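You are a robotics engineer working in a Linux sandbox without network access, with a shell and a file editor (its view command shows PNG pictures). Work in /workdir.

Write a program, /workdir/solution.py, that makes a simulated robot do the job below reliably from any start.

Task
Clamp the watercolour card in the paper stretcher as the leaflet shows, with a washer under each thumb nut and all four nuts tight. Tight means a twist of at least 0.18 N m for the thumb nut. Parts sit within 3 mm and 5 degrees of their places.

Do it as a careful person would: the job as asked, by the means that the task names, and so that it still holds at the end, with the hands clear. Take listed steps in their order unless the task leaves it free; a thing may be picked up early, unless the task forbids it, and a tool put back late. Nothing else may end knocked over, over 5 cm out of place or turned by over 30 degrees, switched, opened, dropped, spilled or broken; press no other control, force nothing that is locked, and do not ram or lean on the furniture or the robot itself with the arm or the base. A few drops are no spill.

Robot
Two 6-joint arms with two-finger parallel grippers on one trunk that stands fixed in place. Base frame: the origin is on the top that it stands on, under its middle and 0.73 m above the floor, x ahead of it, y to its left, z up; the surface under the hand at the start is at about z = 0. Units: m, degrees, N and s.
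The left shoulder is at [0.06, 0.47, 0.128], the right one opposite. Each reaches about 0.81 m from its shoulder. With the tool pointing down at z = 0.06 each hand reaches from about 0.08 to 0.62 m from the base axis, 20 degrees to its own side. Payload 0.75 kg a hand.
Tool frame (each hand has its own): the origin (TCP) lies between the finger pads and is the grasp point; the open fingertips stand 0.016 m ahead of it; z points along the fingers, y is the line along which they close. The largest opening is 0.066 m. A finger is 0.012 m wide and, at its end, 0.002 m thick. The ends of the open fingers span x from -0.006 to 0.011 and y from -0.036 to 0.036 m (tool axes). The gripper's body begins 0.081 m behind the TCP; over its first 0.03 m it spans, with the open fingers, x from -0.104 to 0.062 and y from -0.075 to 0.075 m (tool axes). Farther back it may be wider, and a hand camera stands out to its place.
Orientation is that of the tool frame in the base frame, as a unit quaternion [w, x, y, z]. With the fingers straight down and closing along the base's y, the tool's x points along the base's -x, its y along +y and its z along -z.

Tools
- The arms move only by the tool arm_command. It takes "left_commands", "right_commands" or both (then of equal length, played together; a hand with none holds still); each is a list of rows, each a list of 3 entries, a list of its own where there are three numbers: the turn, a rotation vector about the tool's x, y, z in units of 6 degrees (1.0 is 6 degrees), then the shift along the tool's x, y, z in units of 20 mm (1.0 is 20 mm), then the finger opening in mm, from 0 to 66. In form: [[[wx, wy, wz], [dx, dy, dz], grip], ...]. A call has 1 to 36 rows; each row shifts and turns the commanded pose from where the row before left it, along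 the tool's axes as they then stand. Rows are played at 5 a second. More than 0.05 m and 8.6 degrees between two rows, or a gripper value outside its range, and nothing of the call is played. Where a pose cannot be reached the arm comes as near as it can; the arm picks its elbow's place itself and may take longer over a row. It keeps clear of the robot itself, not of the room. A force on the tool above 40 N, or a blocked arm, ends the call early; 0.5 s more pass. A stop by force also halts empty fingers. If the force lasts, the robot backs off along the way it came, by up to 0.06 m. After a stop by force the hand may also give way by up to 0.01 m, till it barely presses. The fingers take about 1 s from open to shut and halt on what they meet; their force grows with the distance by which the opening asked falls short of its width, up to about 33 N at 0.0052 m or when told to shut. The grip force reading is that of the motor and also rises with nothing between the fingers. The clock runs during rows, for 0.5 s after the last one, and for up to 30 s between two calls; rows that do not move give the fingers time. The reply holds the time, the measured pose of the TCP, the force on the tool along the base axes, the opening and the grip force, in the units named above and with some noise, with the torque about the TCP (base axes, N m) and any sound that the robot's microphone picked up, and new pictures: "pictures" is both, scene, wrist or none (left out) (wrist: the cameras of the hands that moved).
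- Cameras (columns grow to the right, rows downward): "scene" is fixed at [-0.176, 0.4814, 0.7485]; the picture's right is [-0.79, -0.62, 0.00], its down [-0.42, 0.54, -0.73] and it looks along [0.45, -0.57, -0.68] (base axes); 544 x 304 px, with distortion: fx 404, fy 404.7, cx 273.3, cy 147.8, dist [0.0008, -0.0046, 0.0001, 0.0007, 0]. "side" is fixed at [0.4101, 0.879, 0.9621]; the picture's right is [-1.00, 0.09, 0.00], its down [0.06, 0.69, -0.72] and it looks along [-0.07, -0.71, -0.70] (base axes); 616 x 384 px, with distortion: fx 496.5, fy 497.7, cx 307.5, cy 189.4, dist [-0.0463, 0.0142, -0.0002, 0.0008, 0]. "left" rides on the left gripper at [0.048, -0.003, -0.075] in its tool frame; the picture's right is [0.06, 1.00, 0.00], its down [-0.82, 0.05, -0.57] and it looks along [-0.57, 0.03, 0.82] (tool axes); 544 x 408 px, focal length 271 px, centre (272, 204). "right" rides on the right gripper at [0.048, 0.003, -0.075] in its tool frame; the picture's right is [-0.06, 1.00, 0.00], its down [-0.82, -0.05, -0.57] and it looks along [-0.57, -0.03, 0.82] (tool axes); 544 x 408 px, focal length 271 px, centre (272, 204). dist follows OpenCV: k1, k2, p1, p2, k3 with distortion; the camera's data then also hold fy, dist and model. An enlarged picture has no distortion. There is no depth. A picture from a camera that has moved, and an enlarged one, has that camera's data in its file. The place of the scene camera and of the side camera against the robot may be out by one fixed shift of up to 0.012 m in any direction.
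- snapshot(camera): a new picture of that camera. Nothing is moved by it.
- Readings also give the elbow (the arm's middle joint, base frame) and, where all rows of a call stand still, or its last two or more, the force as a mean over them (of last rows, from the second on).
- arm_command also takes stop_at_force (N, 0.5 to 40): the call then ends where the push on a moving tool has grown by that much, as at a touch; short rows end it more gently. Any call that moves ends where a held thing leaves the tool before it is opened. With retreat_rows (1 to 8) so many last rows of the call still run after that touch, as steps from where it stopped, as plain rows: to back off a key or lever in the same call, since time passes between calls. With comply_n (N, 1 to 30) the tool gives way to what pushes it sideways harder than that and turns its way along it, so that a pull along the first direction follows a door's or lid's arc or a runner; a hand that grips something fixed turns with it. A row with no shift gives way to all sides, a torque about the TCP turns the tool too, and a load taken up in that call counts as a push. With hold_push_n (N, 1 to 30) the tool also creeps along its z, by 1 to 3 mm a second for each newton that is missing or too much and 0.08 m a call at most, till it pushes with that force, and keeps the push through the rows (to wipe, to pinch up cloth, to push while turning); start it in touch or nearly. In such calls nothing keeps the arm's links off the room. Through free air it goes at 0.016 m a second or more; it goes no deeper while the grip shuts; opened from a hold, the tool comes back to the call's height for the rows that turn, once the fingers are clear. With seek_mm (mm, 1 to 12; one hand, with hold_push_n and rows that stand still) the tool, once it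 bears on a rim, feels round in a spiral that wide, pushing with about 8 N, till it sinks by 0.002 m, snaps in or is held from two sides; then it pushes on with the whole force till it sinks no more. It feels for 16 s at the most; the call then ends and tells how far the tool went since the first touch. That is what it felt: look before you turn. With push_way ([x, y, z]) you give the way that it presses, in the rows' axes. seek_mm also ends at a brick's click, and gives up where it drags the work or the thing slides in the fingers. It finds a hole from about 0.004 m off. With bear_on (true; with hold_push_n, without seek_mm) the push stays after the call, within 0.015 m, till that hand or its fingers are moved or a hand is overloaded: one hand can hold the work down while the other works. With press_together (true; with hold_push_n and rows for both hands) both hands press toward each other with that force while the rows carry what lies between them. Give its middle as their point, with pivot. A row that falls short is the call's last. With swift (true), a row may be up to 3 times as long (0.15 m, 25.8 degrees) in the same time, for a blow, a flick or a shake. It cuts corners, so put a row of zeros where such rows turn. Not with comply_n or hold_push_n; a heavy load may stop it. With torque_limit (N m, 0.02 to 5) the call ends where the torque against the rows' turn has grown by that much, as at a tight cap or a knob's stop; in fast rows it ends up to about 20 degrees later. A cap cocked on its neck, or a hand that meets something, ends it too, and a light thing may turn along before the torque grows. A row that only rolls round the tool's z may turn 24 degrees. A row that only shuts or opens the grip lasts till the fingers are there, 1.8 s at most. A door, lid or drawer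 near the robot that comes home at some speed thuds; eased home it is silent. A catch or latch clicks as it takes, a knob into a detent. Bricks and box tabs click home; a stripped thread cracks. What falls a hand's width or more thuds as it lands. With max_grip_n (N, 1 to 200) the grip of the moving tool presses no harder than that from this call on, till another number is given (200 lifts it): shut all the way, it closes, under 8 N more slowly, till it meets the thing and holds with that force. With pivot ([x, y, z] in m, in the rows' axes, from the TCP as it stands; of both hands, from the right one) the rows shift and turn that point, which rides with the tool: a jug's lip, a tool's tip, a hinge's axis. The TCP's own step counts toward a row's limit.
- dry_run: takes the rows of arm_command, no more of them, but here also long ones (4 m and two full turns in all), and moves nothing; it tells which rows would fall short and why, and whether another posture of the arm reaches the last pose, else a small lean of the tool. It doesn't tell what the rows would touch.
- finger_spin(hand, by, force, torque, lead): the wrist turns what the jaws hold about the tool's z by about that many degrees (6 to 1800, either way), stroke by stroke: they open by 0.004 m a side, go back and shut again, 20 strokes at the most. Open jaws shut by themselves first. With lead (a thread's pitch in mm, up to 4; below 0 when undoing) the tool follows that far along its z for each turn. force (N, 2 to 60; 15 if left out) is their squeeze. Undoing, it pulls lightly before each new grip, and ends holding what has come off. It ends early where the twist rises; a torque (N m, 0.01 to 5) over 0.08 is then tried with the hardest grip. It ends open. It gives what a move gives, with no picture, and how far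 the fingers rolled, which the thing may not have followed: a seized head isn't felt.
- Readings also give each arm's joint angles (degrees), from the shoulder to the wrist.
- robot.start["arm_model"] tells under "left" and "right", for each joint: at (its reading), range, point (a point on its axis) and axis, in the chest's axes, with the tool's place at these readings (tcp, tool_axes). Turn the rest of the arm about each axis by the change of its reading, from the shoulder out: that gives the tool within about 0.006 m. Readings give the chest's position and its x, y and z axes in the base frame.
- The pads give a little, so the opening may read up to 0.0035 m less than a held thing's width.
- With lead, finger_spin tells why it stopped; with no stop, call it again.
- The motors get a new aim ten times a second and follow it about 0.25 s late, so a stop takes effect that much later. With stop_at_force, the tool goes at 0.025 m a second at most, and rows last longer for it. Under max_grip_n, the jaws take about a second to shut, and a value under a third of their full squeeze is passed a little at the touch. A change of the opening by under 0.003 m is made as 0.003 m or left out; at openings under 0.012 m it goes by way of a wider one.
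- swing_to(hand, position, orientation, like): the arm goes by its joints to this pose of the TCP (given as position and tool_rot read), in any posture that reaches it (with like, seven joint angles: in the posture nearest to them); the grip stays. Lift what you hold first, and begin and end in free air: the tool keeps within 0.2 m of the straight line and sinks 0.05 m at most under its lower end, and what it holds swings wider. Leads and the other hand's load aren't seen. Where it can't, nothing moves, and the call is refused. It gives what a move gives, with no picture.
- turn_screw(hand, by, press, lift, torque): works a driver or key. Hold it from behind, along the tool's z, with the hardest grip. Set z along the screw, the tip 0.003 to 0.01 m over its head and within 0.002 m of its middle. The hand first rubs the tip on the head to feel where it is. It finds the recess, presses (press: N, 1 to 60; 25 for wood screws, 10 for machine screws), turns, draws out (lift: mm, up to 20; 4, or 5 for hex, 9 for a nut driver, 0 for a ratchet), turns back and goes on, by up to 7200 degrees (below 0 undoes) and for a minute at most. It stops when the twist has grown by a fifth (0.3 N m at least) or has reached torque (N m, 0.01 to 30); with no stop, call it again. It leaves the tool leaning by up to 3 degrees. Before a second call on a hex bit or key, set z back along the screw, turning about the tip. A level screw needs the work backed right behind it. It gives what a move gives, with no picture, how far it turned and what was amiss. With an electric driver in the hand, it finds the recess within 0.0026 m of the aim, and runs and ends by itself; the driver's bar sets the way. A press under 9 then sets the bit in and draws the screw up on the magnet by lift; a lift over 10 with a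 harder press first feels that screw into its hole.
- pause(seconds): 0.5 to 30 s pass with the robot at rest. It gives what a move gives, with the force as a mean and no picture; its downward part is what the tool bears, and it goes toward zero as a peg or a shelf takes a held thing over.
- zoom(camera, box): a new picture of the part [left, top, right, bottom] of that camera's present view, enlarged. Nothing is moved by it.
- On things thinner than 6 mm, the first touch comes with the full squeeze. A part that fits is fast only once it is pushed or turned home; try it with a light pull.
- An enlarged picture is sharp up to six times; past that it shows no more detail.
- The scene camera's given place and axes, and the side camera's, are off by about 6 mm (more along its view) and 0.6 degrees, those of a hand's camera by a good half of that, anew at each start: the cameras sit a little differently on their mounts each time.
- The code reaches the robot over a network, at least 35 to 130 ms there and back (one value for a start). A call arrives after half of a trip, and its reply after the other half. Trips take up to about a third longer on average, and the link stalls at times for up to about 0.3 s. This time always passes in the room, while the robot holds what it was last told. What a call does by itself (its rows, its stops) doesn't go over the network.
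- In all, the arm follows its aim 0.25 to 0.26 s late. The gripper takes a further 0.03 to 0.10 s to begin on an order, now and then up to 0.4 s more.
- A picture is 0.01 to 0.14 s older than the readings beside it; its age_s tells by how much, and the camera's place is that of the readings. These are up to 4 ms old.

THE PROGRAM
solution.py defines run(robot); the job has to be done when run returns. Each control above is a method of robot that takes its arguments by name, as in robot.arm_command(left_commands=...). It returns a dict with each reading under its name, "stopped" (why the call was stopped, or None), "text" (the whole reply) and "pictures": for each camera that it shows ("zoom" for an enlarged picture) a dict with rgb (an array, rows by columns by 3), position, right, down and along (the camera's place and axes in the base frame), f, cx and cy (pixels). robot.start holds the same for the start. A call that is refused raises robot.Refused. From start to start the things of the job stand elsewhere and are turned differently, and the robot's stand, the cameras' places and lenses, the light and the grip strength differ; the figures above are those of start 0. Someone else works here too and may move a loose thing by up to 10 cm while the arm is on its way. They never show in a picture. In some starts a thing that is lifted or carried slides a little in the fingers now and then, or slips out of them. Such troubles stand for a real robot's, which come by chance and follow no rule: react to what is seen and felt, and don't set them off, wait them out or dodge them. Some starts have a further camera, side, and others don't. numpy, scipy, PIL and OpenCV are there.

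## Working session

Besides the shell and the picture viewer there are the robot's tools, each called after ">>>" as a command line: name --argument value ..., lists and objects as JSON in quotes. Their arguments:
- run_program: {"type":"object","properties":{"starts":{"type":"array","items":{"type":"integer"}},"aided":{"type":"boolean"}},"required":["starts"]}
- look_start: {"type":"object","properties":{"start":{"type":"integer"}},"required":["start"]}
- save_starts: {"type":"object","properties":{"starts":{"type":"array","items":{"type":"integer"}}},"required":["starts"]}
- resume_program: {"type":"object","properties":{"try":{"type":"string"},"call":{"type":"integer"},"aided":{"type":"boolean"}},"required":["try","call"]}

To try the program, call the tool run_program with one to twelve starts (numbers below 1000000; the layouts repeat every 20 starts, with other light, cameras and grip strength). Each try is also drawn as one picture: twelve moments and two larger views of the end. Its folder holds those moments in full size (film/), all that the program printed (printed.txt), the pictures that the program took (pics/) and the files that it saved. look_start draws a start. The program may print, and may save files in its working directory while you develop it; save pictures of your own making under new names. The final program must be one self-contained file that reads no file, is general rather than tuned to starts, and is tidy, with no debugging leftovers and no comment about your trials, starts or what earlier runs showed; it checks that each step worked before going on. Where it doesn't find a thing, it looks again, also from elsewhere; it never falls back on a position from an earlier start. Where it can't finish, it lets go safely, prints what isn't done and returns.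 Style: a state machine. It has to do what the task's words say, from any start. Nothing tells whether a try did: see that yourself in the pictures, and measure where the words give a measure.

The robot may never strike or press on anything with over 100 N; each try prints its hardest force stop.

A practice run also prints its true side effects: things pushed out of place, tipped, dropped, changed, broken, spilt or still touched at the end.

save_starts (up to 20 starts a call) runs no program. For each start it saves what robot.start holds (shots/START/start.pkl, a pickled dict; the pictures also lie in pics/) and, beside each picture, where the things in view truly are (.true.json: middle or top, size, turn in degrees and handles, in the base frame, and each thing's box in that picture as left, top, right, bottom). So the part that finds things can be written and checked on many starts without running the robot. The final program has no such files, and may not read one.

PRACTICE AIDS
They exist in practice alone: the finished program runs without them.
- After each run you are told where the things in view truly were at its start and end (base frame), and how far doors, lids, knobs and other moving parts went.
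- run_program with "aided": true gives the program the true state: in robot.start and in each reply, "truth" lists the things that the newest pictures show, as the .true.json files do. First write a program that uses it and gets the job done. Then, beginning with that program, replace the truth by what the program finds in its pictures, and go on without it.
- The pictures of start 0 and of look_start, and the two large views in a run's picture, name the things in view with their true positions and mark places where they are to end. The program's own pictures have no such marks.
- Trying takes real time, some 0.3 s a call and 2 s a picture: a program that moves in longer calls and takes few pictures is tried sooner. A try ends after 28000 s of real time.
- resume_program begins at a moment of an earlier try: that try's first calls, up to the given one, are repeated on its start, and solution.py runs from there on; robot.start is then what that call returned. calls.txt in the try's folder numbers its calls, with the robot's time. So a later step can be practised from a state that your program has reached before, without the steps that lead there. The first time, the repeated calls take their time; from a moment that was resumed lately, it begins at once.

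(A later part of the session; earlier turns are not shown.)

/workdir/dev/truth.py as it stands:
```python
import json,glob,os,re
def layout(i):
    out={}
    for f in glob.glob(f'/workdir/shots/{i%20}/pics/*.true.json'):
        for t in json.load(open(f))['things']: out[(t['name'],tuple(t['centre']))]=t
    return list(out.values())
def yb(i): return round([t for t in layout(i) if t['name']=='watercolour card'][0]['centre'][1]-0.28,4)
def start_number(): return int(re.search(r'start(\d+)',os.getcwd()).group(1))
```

View /workdir/dev/m.png

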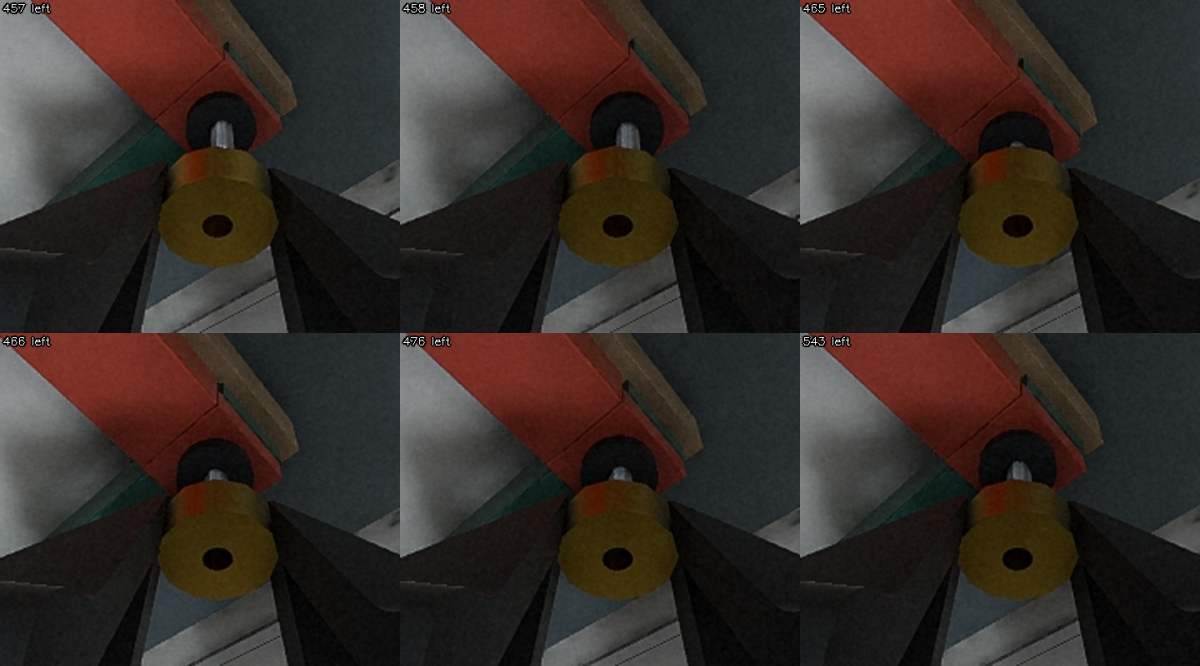

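```bash
cd /workdir && cat dev/build.py && ls dev/src && wc -l dev/src/* && cat dev/xjob.py && cat dev/x12.py && ls runs | tail -20
```

```text
"""build.py [extra.py ...] [--lib|--final]: dev/src/*.py (+ extras) -> dev/S.py and solution.py"""
import glob,sys
src=''.join(open(f).read() for f in sorted(glob.glob('/workdir/dev/src/*.py')))
src=src.rstrip('\n')+'\n'
open('/workdir/dev/S.py','w').write(src+'\ndef say(*a): pass\ndef true(*a,**k): return ""\ndef mm(d): return np.r_[np.degrees(d[:3]),1000*d[3:]]\n')
if '--final' in sys.argv:
    out=''.join(l for l in src.splitlines(True) if not l.strip().startswith('say('))
    compile(out,'solution.py','exec');open('/workdir/solution.py','w').write(out)
elif '--lib' not in sys.argv:
    open('/workdir/solution.py','w').write(src+''.join('\n\n'+open(f).read() for f in sys.argv[1:]))
00_head.py
10_geometry.py
20_shapes.py
30_vision.py
40_kinematics.py
50_arm.py
55_room.py
58_parts.py
60_finding.py
70_cell.py
72_eyes.py
75_plan.py
80_hands.py
82_card.py
85_nuts.py
90_job.py
    66 dev/src/00_head.py
   100 dev/src/10_geometry.py
   201 dev/src/20_shapes.py
   251 dev/src/30_vision.py
   132 dev/src/40_kinematics.py
   231 dev/src/50_arm.py
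    39 dev/src/55_room.py
   111 dev/src/58_parts.py
   134 dev/src/60_finding.py
   224 dev/src/70_cell.py
   210 dev/src/72_eyes.py
   184 dev/src/75_plan.py
   220 dev/src/80_hands.py
   128 dev/src/82_card.py
   102 dev/src/85_nuts.py
   194 dev/src/90_job.py
  2527 total
import sys; sys.path.insert(0,'/workdir/dev')
from dbg import *
import truth,os,glob,traceback
NAME={'card':'watercolour card','long bar':'long clamp bar','short bar':'short clamp bar','washer':'washer','thumb nut':'thumb nut'}
G={}
def dump(job):
    cell=job.cell;n=cell.robot.n
    d=dict(base=cell.base,base0=G['base0'],fixed=cell.fixed,room=cell.room,start=G['start'],n=n,surveys=job.surveys,
      parts=[(p.kind.name,{k:v for k,v in vars(p).items() if k!='kind'}) for p in cell.parts],
      arms={a.name:dict(errors=a.calibration.errors,cov=a.calibration.covariance,part=cell.parts.index(a.part) if a.part else None,
         **{k:getattr(a,k) for k in('gains','opening','command','anchored','bias','way','sightings','grip','width','joints')}) for a in cell.arms})
    d['start']=os.path.abspath('log.pkl') if G['path'] is None else G['path']
    pickle.dump(d,open(f'ck_{n:03d}_{cell.robot.t:.1f}.pkl','wb'))
def restore(robot):
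    K=truth.start_number();path=sorted(glob.glob(f'/workdir/runs/*_start{K}/ck_*_{robot.start["time_s"]:.1f}.pkl'))[-1];say('resumed',path)
    d=pickle.load(open(path,'rb'));now=robot.start;G['path']=d['start'];G['base0']=d['base0']
    robot.start=G['start']=pickle.load(open(d['start'],'rb'))[2];job=Job(robot);cell=job.cell;robot.n=d['n'];job.calibrated=list(cell.arms)
    cell.base=d['base'];cell.fixed=d['fixed'];cell.room=d.get('room',d['fixed']);job.surveys=d['surveys'];cell.right.chain.wall=d['base0'][1,3]-WALL
    for n,v in d['parts']:
        p=Part([k for k in KINDS if k.name==n][0],v['place']);vars(p).update(v);cell.parts.append(p)
    for a in cell.arms:
        s=dict(d['arms'][a.name]);a.calibration.errors=s.pop('errors');a.calibration.covariance=s.pop('cov');i=s.pop('part')
        a.note(now);vars(a).update(s);a.part=None if i is None else cell.parts[i]
    return job
def true(arm,tag='',part=None,place=None):
    part=part or arm.part;place=arm.tool@arm.grip if place is None else place
    W=G['base0']@inverse(pose([0.36,truth.yb(truth.start_number()),BASE_TOP]))
    T=[t for t in arm.reply.get('truth') or [] if t['name']==NAME[part.kind.name]]
    if not T: return f'   {tag} #{arm.robot.n}'
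    q=apply(inverse(W),place[:3,3]);t=min(T,key=lambda t:np.linalg.norm(q-t['centre']))
    yaw='' if part.kind.radius else 'dyaw %.1f'%wrap(heading(W[:3,:3].T@place[:3,0])-t['yaw'],90)
    return f"   {tag} TRUE err {(1000*(q-t['centre'])).round(1)} {yaw} tilt {angle_between(place[:3,2],UP):.0f}/{t['tilt']} {t['centre']} #{arm.robot.n}"
def enter(job,state):
    watchdog()
    if job.cell.base is not None and 'base0' not in G: G['base0']=job.cell.base
    if state==job.choose or state==job.tighten: dump(job)
    p=job.part
    return f"[{job.robot.n} t={job.robot.t:.0f} r={time.time()-G['t0']:.0f} c={time.process_time():.0f}] {state.__name__.upper()} "+(f"{p.kind.name} {(p.place[:3,3]*1000).round()}" if p and state.__name__ in('inspect',) else '')
def run(robot):
    robot=Log(robot);G['t0']=time.time();G['path']=None;G['start']=robot.start
    try:
        if robot.start['time_s']>0: job=restore(robot);job.run(job.choose)
        else: job=Job(robot);job.run(job.locate)
        say('END',[(p.kind.name,p.done) for p in job.cell.parts if not p.done],job.setbacks)
    except Exception: say(traceback.format_exc());raise
LIMIT[0]=3600
026_start31
026_start32
026_start36
026_start39
027_start42
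027_start43
027_start47
027_start48
027_start50
027_start52
027_start54
027_start58
028_start57
028_start61
028_start64
028_start65
028_start69
028_start71
028_start75
028_start76
```

```bash
cd /workdir && cat dev/src/00_head.py dev/src/10_geometry.py dev/src/20_shapes.py
```

```text
"""Clamp the watercolour card in the paper stretcher."""

from contextlib import suppress
from functools import lru_cache
from itertools import product

import cv2
import numpy as np
from scipy.spatial.transform import Rotation

# Sizes of the kit (m).
SKIN = 0.0003
BOARD_TOP = 0.012
BOARD_HALF = (0.16, 0.41)
WALL = 0.58
BASE_HALF = (0.100, 0.130)
BASE_TOP = 0.036
BASE_THICK = 0.018
RECESS_HALF = (0.077, 0.108)
STUD_RADIUS = 0.003
STUD_HEIGHT = 0.033
LONG_SPAN = 0.226
SHORT_SPAN = 0.164
STUDS = np.array([[x * SHORT_SPAN / 2, y * LONG_SPAN / 2, 0.0] for x in (-1, 1) for y in (-1, 1)])
BAR_WIDTH = 0.026
BAR_THICK = 0.016
BAR_HOLE = 0.0035
BEVEL = 0.00012
LAP_PLAY = 0.0005
CARD_HALF = (0.074, 0.105)
CARD_THICK = 0.002
WASHER_RADIUS = 0.010
WASHER_HOLE = 0.0035
WASHER_THICK = 0.004
NUT_RADIUS = 0.01277
NUT_BOSS = 0.0076
NUT_HOLE = 0.0031
NUT_HEIGHT = 0.016
NUT_HEAD = 0.011
THREAD_LENGTH = 0.006
SEATED = 0.003

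# Colours of the kit in white light: logarithms of red and of blue over green.
WOOD_TINT = (0.185, -0.285)
BOARD_TINT = (-0.12, 0.06)
WASHER_TINT = (-0.025, 0.05)

# The robot.
GAMMA = 1.35
WAIST_INWARD = 75.5
WAIST_OUTWARD = 60.0
WIDE_OPEN = 0.066
FULL_SQUEEZE = 200
TIP = 0.016
TIP_SEEN = 0.0172
TIP_WIDTH = 0.010
TIP_MIDDLE = 0.003
FINGER_ROOM = 0.012
ELBOW_ROOM = 0.095
TOUCH = 16
HOVER = 0.03
LENS = (0.048, 0.0, -0.075)
HAND_BOXES = (((0.002, 0, -0.002), (0.017, 0.035, 0.018)), ((0, 0, -0.05), (0.033, 0.06, 0.03)),
              ((-0.02, 0, -0.135), (0.088, 0.08, 0.06)))


# ---------------------------------------------------------------- geometry

AHEAD, LEFT, UP = np.eye(3)
DOWNWARD = np.diag([-1.0, 1.0, -1.0])


def unit(v):
    v = np.asarray(v, float)
    return v / max(np.linalg.norm(v), 1e-12)


def turn(vector):
    """Rotation matrix of a rotation vector in radians."""
    return cv2.Rodrigues(np.asarray(vector, float))[0]


def about(axis, degrees):
    return turn(unit(axis) * np.radians(degrees))


def rotvec(matrix):
    sine = np.array([matrix[2, 1] - matrix[1, 2], matrix[0, 2] - matrix[2, 0], matrix[1, 0] - matrix[0, 1]]) / 2
    cosine = (np.trace(matrix) - 1) / 2
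    if cosine < -0.9:
        return Rotation.from_matrix(matrix).as_rotvec()
    return unit(sine) * np.arctan2(np.linalg.norm(sine), cosine)


def angle_between(a, b):
    return np.degrees(np.arccos(np.clip(unit(a) @ unit(b), -1, 1)))


def swing(a, b):
    """The least rotation that takes direction a to direction b."""
    axis = np.cross(a, b)
    if np.linalg.norm(axis) < 1e-9:
        axis = np.cross(a, [0.3, 0.5, 0.8])
    return about(axis, angle_between(a, b))


def leaning(yaw, pitch=0.0, roll=0.0):
    """Axes of a tool that points down, turned by yaw, then tipped toward its camera and to its side."""
    return about(UP, yaw) @ DOWNWARD @ about(LEFT, pitch) @ about(AHEAD, roll)


def pose(position=(0, 0, 0), axes=None):
    matrix = np.eye(4)
    matrix[:3, 3] = position
    if axes is not None:
        matrix[:3, :3] = axes
    return matrix


def inverse(matrix):
    return pose(-matrix[:3, :3].T @ matrix[:3, 3], matrix[:3, :3].T)


def apply(matrix, points):
    return np.asarray(points, float) @ matrix[:3, :3].T + matrix[:3, 3]


def moved(matrix, step):
    """The pose turned about its own origin by step[:3] and shifted by step[3:] (outer axes)."""
    return pose(matrix[:3, 3] + step[3:], turn(step[:3]) @ matrix[:3, :3])


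def shifted(matrix, shift):
    return pose(matrix[:3, 3] + shift, matrix[:3, :3])


def difference(a, b):
    """The step for which moved(b, step) is a."""
    return np.r_[rotvec(a[:3, :3] @ b[:3, :3].T), a[:3, 3] - b[:3, 3]]


def between(start, end, stride, degrees):
    """Poses on the straight way from start (left out) to end, at most a stride and an angle apart."""
    step = difference(end, start)
    count = max(np.linalg.norm(step[3:]) / stride, np.degrees(np.linalg.norm(step[:3])) / degrees)
    return [moved(start, step * share) for share in np.linspace(0, 1, int(count) + 2)[1:]]


def heading(vector):
    return np.degrees(np.arctan2(vector[1], vector[0]))


def levelled(matrix):
    """The pose without its tilt."""
    return pose(matrix[:3, 3], about(UP, heading(matrix[:3, 0])))


def spread(degrees, metres, origin=None, pivot=None):
    """Covariance of a pose at origin that may turn about pivot and may shift."""
    sigma = np.r_[np.radians(np.broadcast_to(degrees, 3)), np.broadcast_to(metres, 3)]
    carry = np.eye(6)
    if pivot is not None:
        carry[3:, :3] = np.cross(np.eye(3), np.asarray(origin) - pivot).T
    return carry @ np.diag(sigma ** 2) @ carry.T


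# ---------------------------------------------------------------- shapes of the parts

class Shape:
    """A rigid thing as points on its edges, and as boxes and upright cylinders that hide things.

    Each point carries the normals of the two faces that meet there. The colour fills so much of the silhouette.
    """

    def __init__(self, colour, filled=1.0):
        self.colour, self.filled = colour, filled
        self.points = np.zeros((0, 3))
        self.first = np.zeros((0, 3))
        self.second = np.zeros((0, 3))
        self.weights = np.zeros(0)
        self.boxes = []
        self.cylinders = []

    def add(self, points, first, second, weight):
        count = len(points)
        self.points = np.r_[self.points, points]
        self.first = np.r_[self.first, np.broadcast_to(first, (count, 3))]
        self.second = np.r_[self.second, np.broadcast_to(second, (count, 3))]
        self.weights = np.r_[self.weights, [weight] * count]

    def line(self, start, end, first, second, pitch, weight=1.0):
        start, end = np.array(start, float), np.array(end, float)
        count = max(1, round(np.linalg.norm(end - start) / pitch))
        share = (np.arange(count)[:, None] + 0.5) / count
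        self.add(start + share * (end - start), first, second, weight)

    def ring(self, centre, radius, facing, count, hole=False, weight=1.0):
        angles = 2 * np.pi * (np.arange(count) + 0.5) / count
        outward = np.c_[np.cos(angles), np.sin(angles), np.zeros(count)]
        self.add(centre + radius * outward, facing * UP, -outward if hole else outward, weight)

    def prism(self, outline, half_width, pitch, foot=1.0):
        """The edges of an anticlockwise outline in (x, z), drawn out along y."""
        corners = [np.array([x, 0.0, z]) for x, z in outline]
        side = np.array([0.0, 1.0, 0.0])
        for before, here, after in zip(corners[-1:] + corners, corners, corners[1:] + corners[:1]):
            last, face = np.cross(unit(here - before), -side), np.cross(unit(after - here), -side)
            for sign in (-1, 1):
                offset = sign * half_width * side
                self.line(here + offset, after + offset, face, sign * side, pitch,
                          foot if face[2] < -0.5 else 1.0)
            if last @ (after - here) < 0:
                self.line(here - half_width * side, here + half_width * side, last, face,
                          min(pitch, half_width / 4), foot if min(last[2], face[2]) < -0.5 else 1.0)

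    def box(self, centre, half):
        self.boxes.append((np.array(centre, float), np.array(half, float)))

    def hides(self, eye, points):
        """Which points lie behind the solid as seen from the eye (all in the shape's frame)."""
        way = points - eye
        way = np.where(np.abs(way) < 1e-9, 1e-9, way)
        hidden = np.zeros(len(points), bool)
        for centre, half in self.boxes:
            low, high = (centre - half + SKIN - eye) / way, (centre + half - SKIN - eye) / way
            enter, leave = np.minimum(low, high).max(1), np.maximum(low, high).min(1)
            hidden |= (enter < leave) & (enter < 1) & (leave > 0)
        for x, y, radius, bottom, top, _ in self.cylinders:
            start = eye[:2] - (x, y)
            square = (way[:, :2] ** 2).sum(1)
            middle = -(way[:, :2] @ start) / square
            room = middle ** 2 - (start @ start - (radius - SKIN) ** 2) / square
            half = np.sqrt(np.maximum(room, 0))
            low, high = (bottom + SKIN - eye[2]) / way[:, 2], (top - SKIN - eye[2]) / way[:, 2]
            enter = np.maximum(middle - half, np.minimum(low, high))
            leave = np.minimum(middle + half, np.maximum(low, high))
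            hidden |= (room > 0) & (enter < leave) & (enter < 1) & (leave > 0)
        return hidden

    def edges(self, eye):
        """The edge points that the eye sees: place, direction, way into the face, and kind."""
        sight = eye - self.points
        sight /= np.linalg.norm(sight, axis=1)[:, None]
        one, two = (self.first * sight).sum(1), (self.second * sight).sum(1)
        inward = -np.where((one > two)[:, None], self.second, self.first)
        crease = np.minimum(one, two) > 0.03
        keep = np.maximum(one, two) > 0.1
        found = [self.points, np.cross(self.first, self.second), inward, crease, self.weights]
        found = [part[keep] for part in found]
        for x, y, radius, bottom, top, outlined in self.cylinders:
            flat = np.r_[eye[:2] - (x, y), 0.0]
            if not outlined or np.linalg.norm(flat) < 1.5 * radius:
                continue
            count = max(2, round((top - bottom) / 0.002))
            heights = bottom + (top - bottom) * (np.arange(count) + 0.5) / count
            for sign in (-1, 1):
                out = turn(sign * UP * np.arccos(radius / np.linalg.norm(flat))) @ unit(flat)
                extra = [np.array([x, y, 0.0]) + radius * out + heights[:, None] * UP,
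                         np.tile(UP, (count, 1)), np.tile(-out, (count, 1)),
                         np.zeros(count, bool), np.ones(count)]
                found = [np.concatenate(pair) for pair in zip(found, extra)]
        found[3] = found[3] | self.hides(eye, 2 * (found[0] - 0.001 * found[2]) - eye)
        seen = ~self.hides(eye, found[0])
        return [part[seen] for part in found]


def slab_shape(half, top, bottom, colour, pitch, foot=0.3):
    shape = Shape(colour)
    shape.prism([(-half[0], bottom), (half[0], bottom), (half[0], top), (-half[0], top)], half[1], pitch, foot)
    shape.box([0, 0, (top + bottom) / 2], [half[0], half[1], (top - bottom) / 2])
    return shape


def base_shape():
    """Origin in the middle of the top face, the long side along y."""
    shape = slab_shape(BASE_HALF, 0.0, -BASE_THICK, "wood", 0.005)
    shape.boxes = []
    shape.box([0, 0, -BASE_THICK / 2 - CARD_THICK], [*BASE_HALF, BASE_THICK / 2 - CARD_THICK])
    for x, y, _ in STUDS:
        shape.cylinders.append((x, y, STUD_RADIUS, 0.0, STUD_HEIGHT, False))
    return shape


def bar_shape(span, colour, tabs):
    """Origin in the middle, the holes along x; tabs is +1 with the end tabs flush on top, else -1."""
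    end, step, half = span / 2 + BAR_WIDTH / 2, span / 2 - BAR_WIDTH / 2 - LAP_PLAY, BAR_THICK / 2
    outline = [(-end, -half), (end, -half), (end, 0), (step, 0), (step, half),
               (-step, half), (-step, 0), (-end, 0)]
    if tabs > 0:
        outline = [(-x, -z) for x, z in outline]
    shape = Shape(colour)
    shape.prism(outline, BAR_WIDTH / 2 - BEVEL, 0.005, 0.4)
    shape.box([0, 0, 0], [step, BAR_WIDTH / 2, half])
    shape.box([0, 0, tabs * half / 2], [end, BAR_WIDTH / 2, half / 2])
    for x in (-span / 2, span / 2):
        for facing in (-1, 1):
            centre = np.array([x, 0, (tabs + facing) * half / 2])
            shape.ring(centre, BAR_HOLE, facing, 14, hole=True)
    return shape


def nut_shape():
    """Origin in the middle of its height, the boss downward."""
    shape = Shape("brass")
    top, neck = NUT_HEIGHT / 2, NUT_HEIGHT / 2 - NUT_HEAD
    shape.ring(top * UP, NUT_RADIUS, 1, 48)
    shape.ring(neck * UP, NUT_RADIUS, -1, 48, weight=0.7)
    shape.ring(-top * UP, NUT_BOSS, -1, 28, weight=0.7)
    shape.ring(top * UP, NUT_HOLE, 1, 20, hole=True)
    shape.ring(-top * UP, NUT_HOLE, -1, 20, hole=True)
    shape.cylinders = [(0, 0, NUT_RADIUS, neck, top, True), (0, 0, NUT_BOSS, -top, neck, True)]
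    return shape


def washer_shape():
    shape = Shape("grey", 0.8)
    half = WASHER_THICK / 2
    for facing in (-1, 1):
        shape.ring(facing * half * UP, WASHER_RADIUS, facing, 48)
        shape.ring(facing * half * UP, WASHER_HOLE, facing, 20, hole=True, weight=0.5)
    shape.cylinders = [(0, 0, WASHER_RADIUS, -half, half, True)]
    return shape


def finger_edges(gap, side):
    """In the tool's frame: the two corners of a fingertip, and the ways its outline runs back from them."""
    near, far = np.array([0.0083, side * gap / 2, TIP_SEEN]), np.array([-0.0017, side * gap / 2, TIP_SEEN])
    return near, far, np.array([0.2, side * 0.44, -1.0]), np.array([-0.36, side * 0.1, -1.0])


def fingers_shape(gap):
    shape = Shape("black")
    for side in (-1, 1):
        near, far, back, inner = finger_edges(gap, side)
        corner = near + side * 0.00146 * LEFT
        pad = unit([0, -side, -0.1])
        shape.line(near, far, pad, UP, 0.0005)
        shape.line(corner, corner + 0.02 * back, unit([1, 0, 0.2]), unit([0, side, 0.44]), 0.001)
        shape.line(far, far + 0.045 * inner, pad, unit([-1, 0, 0.36]), 0.002)
    return shape


def hand_shape():
    """Fingertips, fingers and body of a nearly shut hand, as far as they hide things."""
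    shape = Shape("black")
    for centre, half in HAND_BOXES:
        shape.box(centre, half)
    return shape


@lru_cache(64)
def hand_cloud(gap):
    """Points all over the gripper in the tool's frame, and how much room each stands for."""
    points, pads = [], []
    for depth in (0, 0.002, 0.005, 0.009, 0.014, 0.02, 0.028, 0.038, 0.05, 0.065, 0.08):
        for x in np.linspace(-0.002 - 0.36 * depth, 0.0085 + 0.3 * depth, 4):
            for y in (0.1 * depth, 0.002 + 0.44 * depth):
                points += [(x, side * (gap / 2 + y), TIP - depth) for side in (-1, 1)]
                pads += [0.06 * depth] * 2
    for z in (-0.081, -0.111):
        for x in np.linspace(-0.104, 0.062, 10):
            for y in np.linspace(-0.075, 0.075, 9):
                points.append((x, y, z))
                pads.append(0.007)
    return np.array(points), np.array(pads)
```

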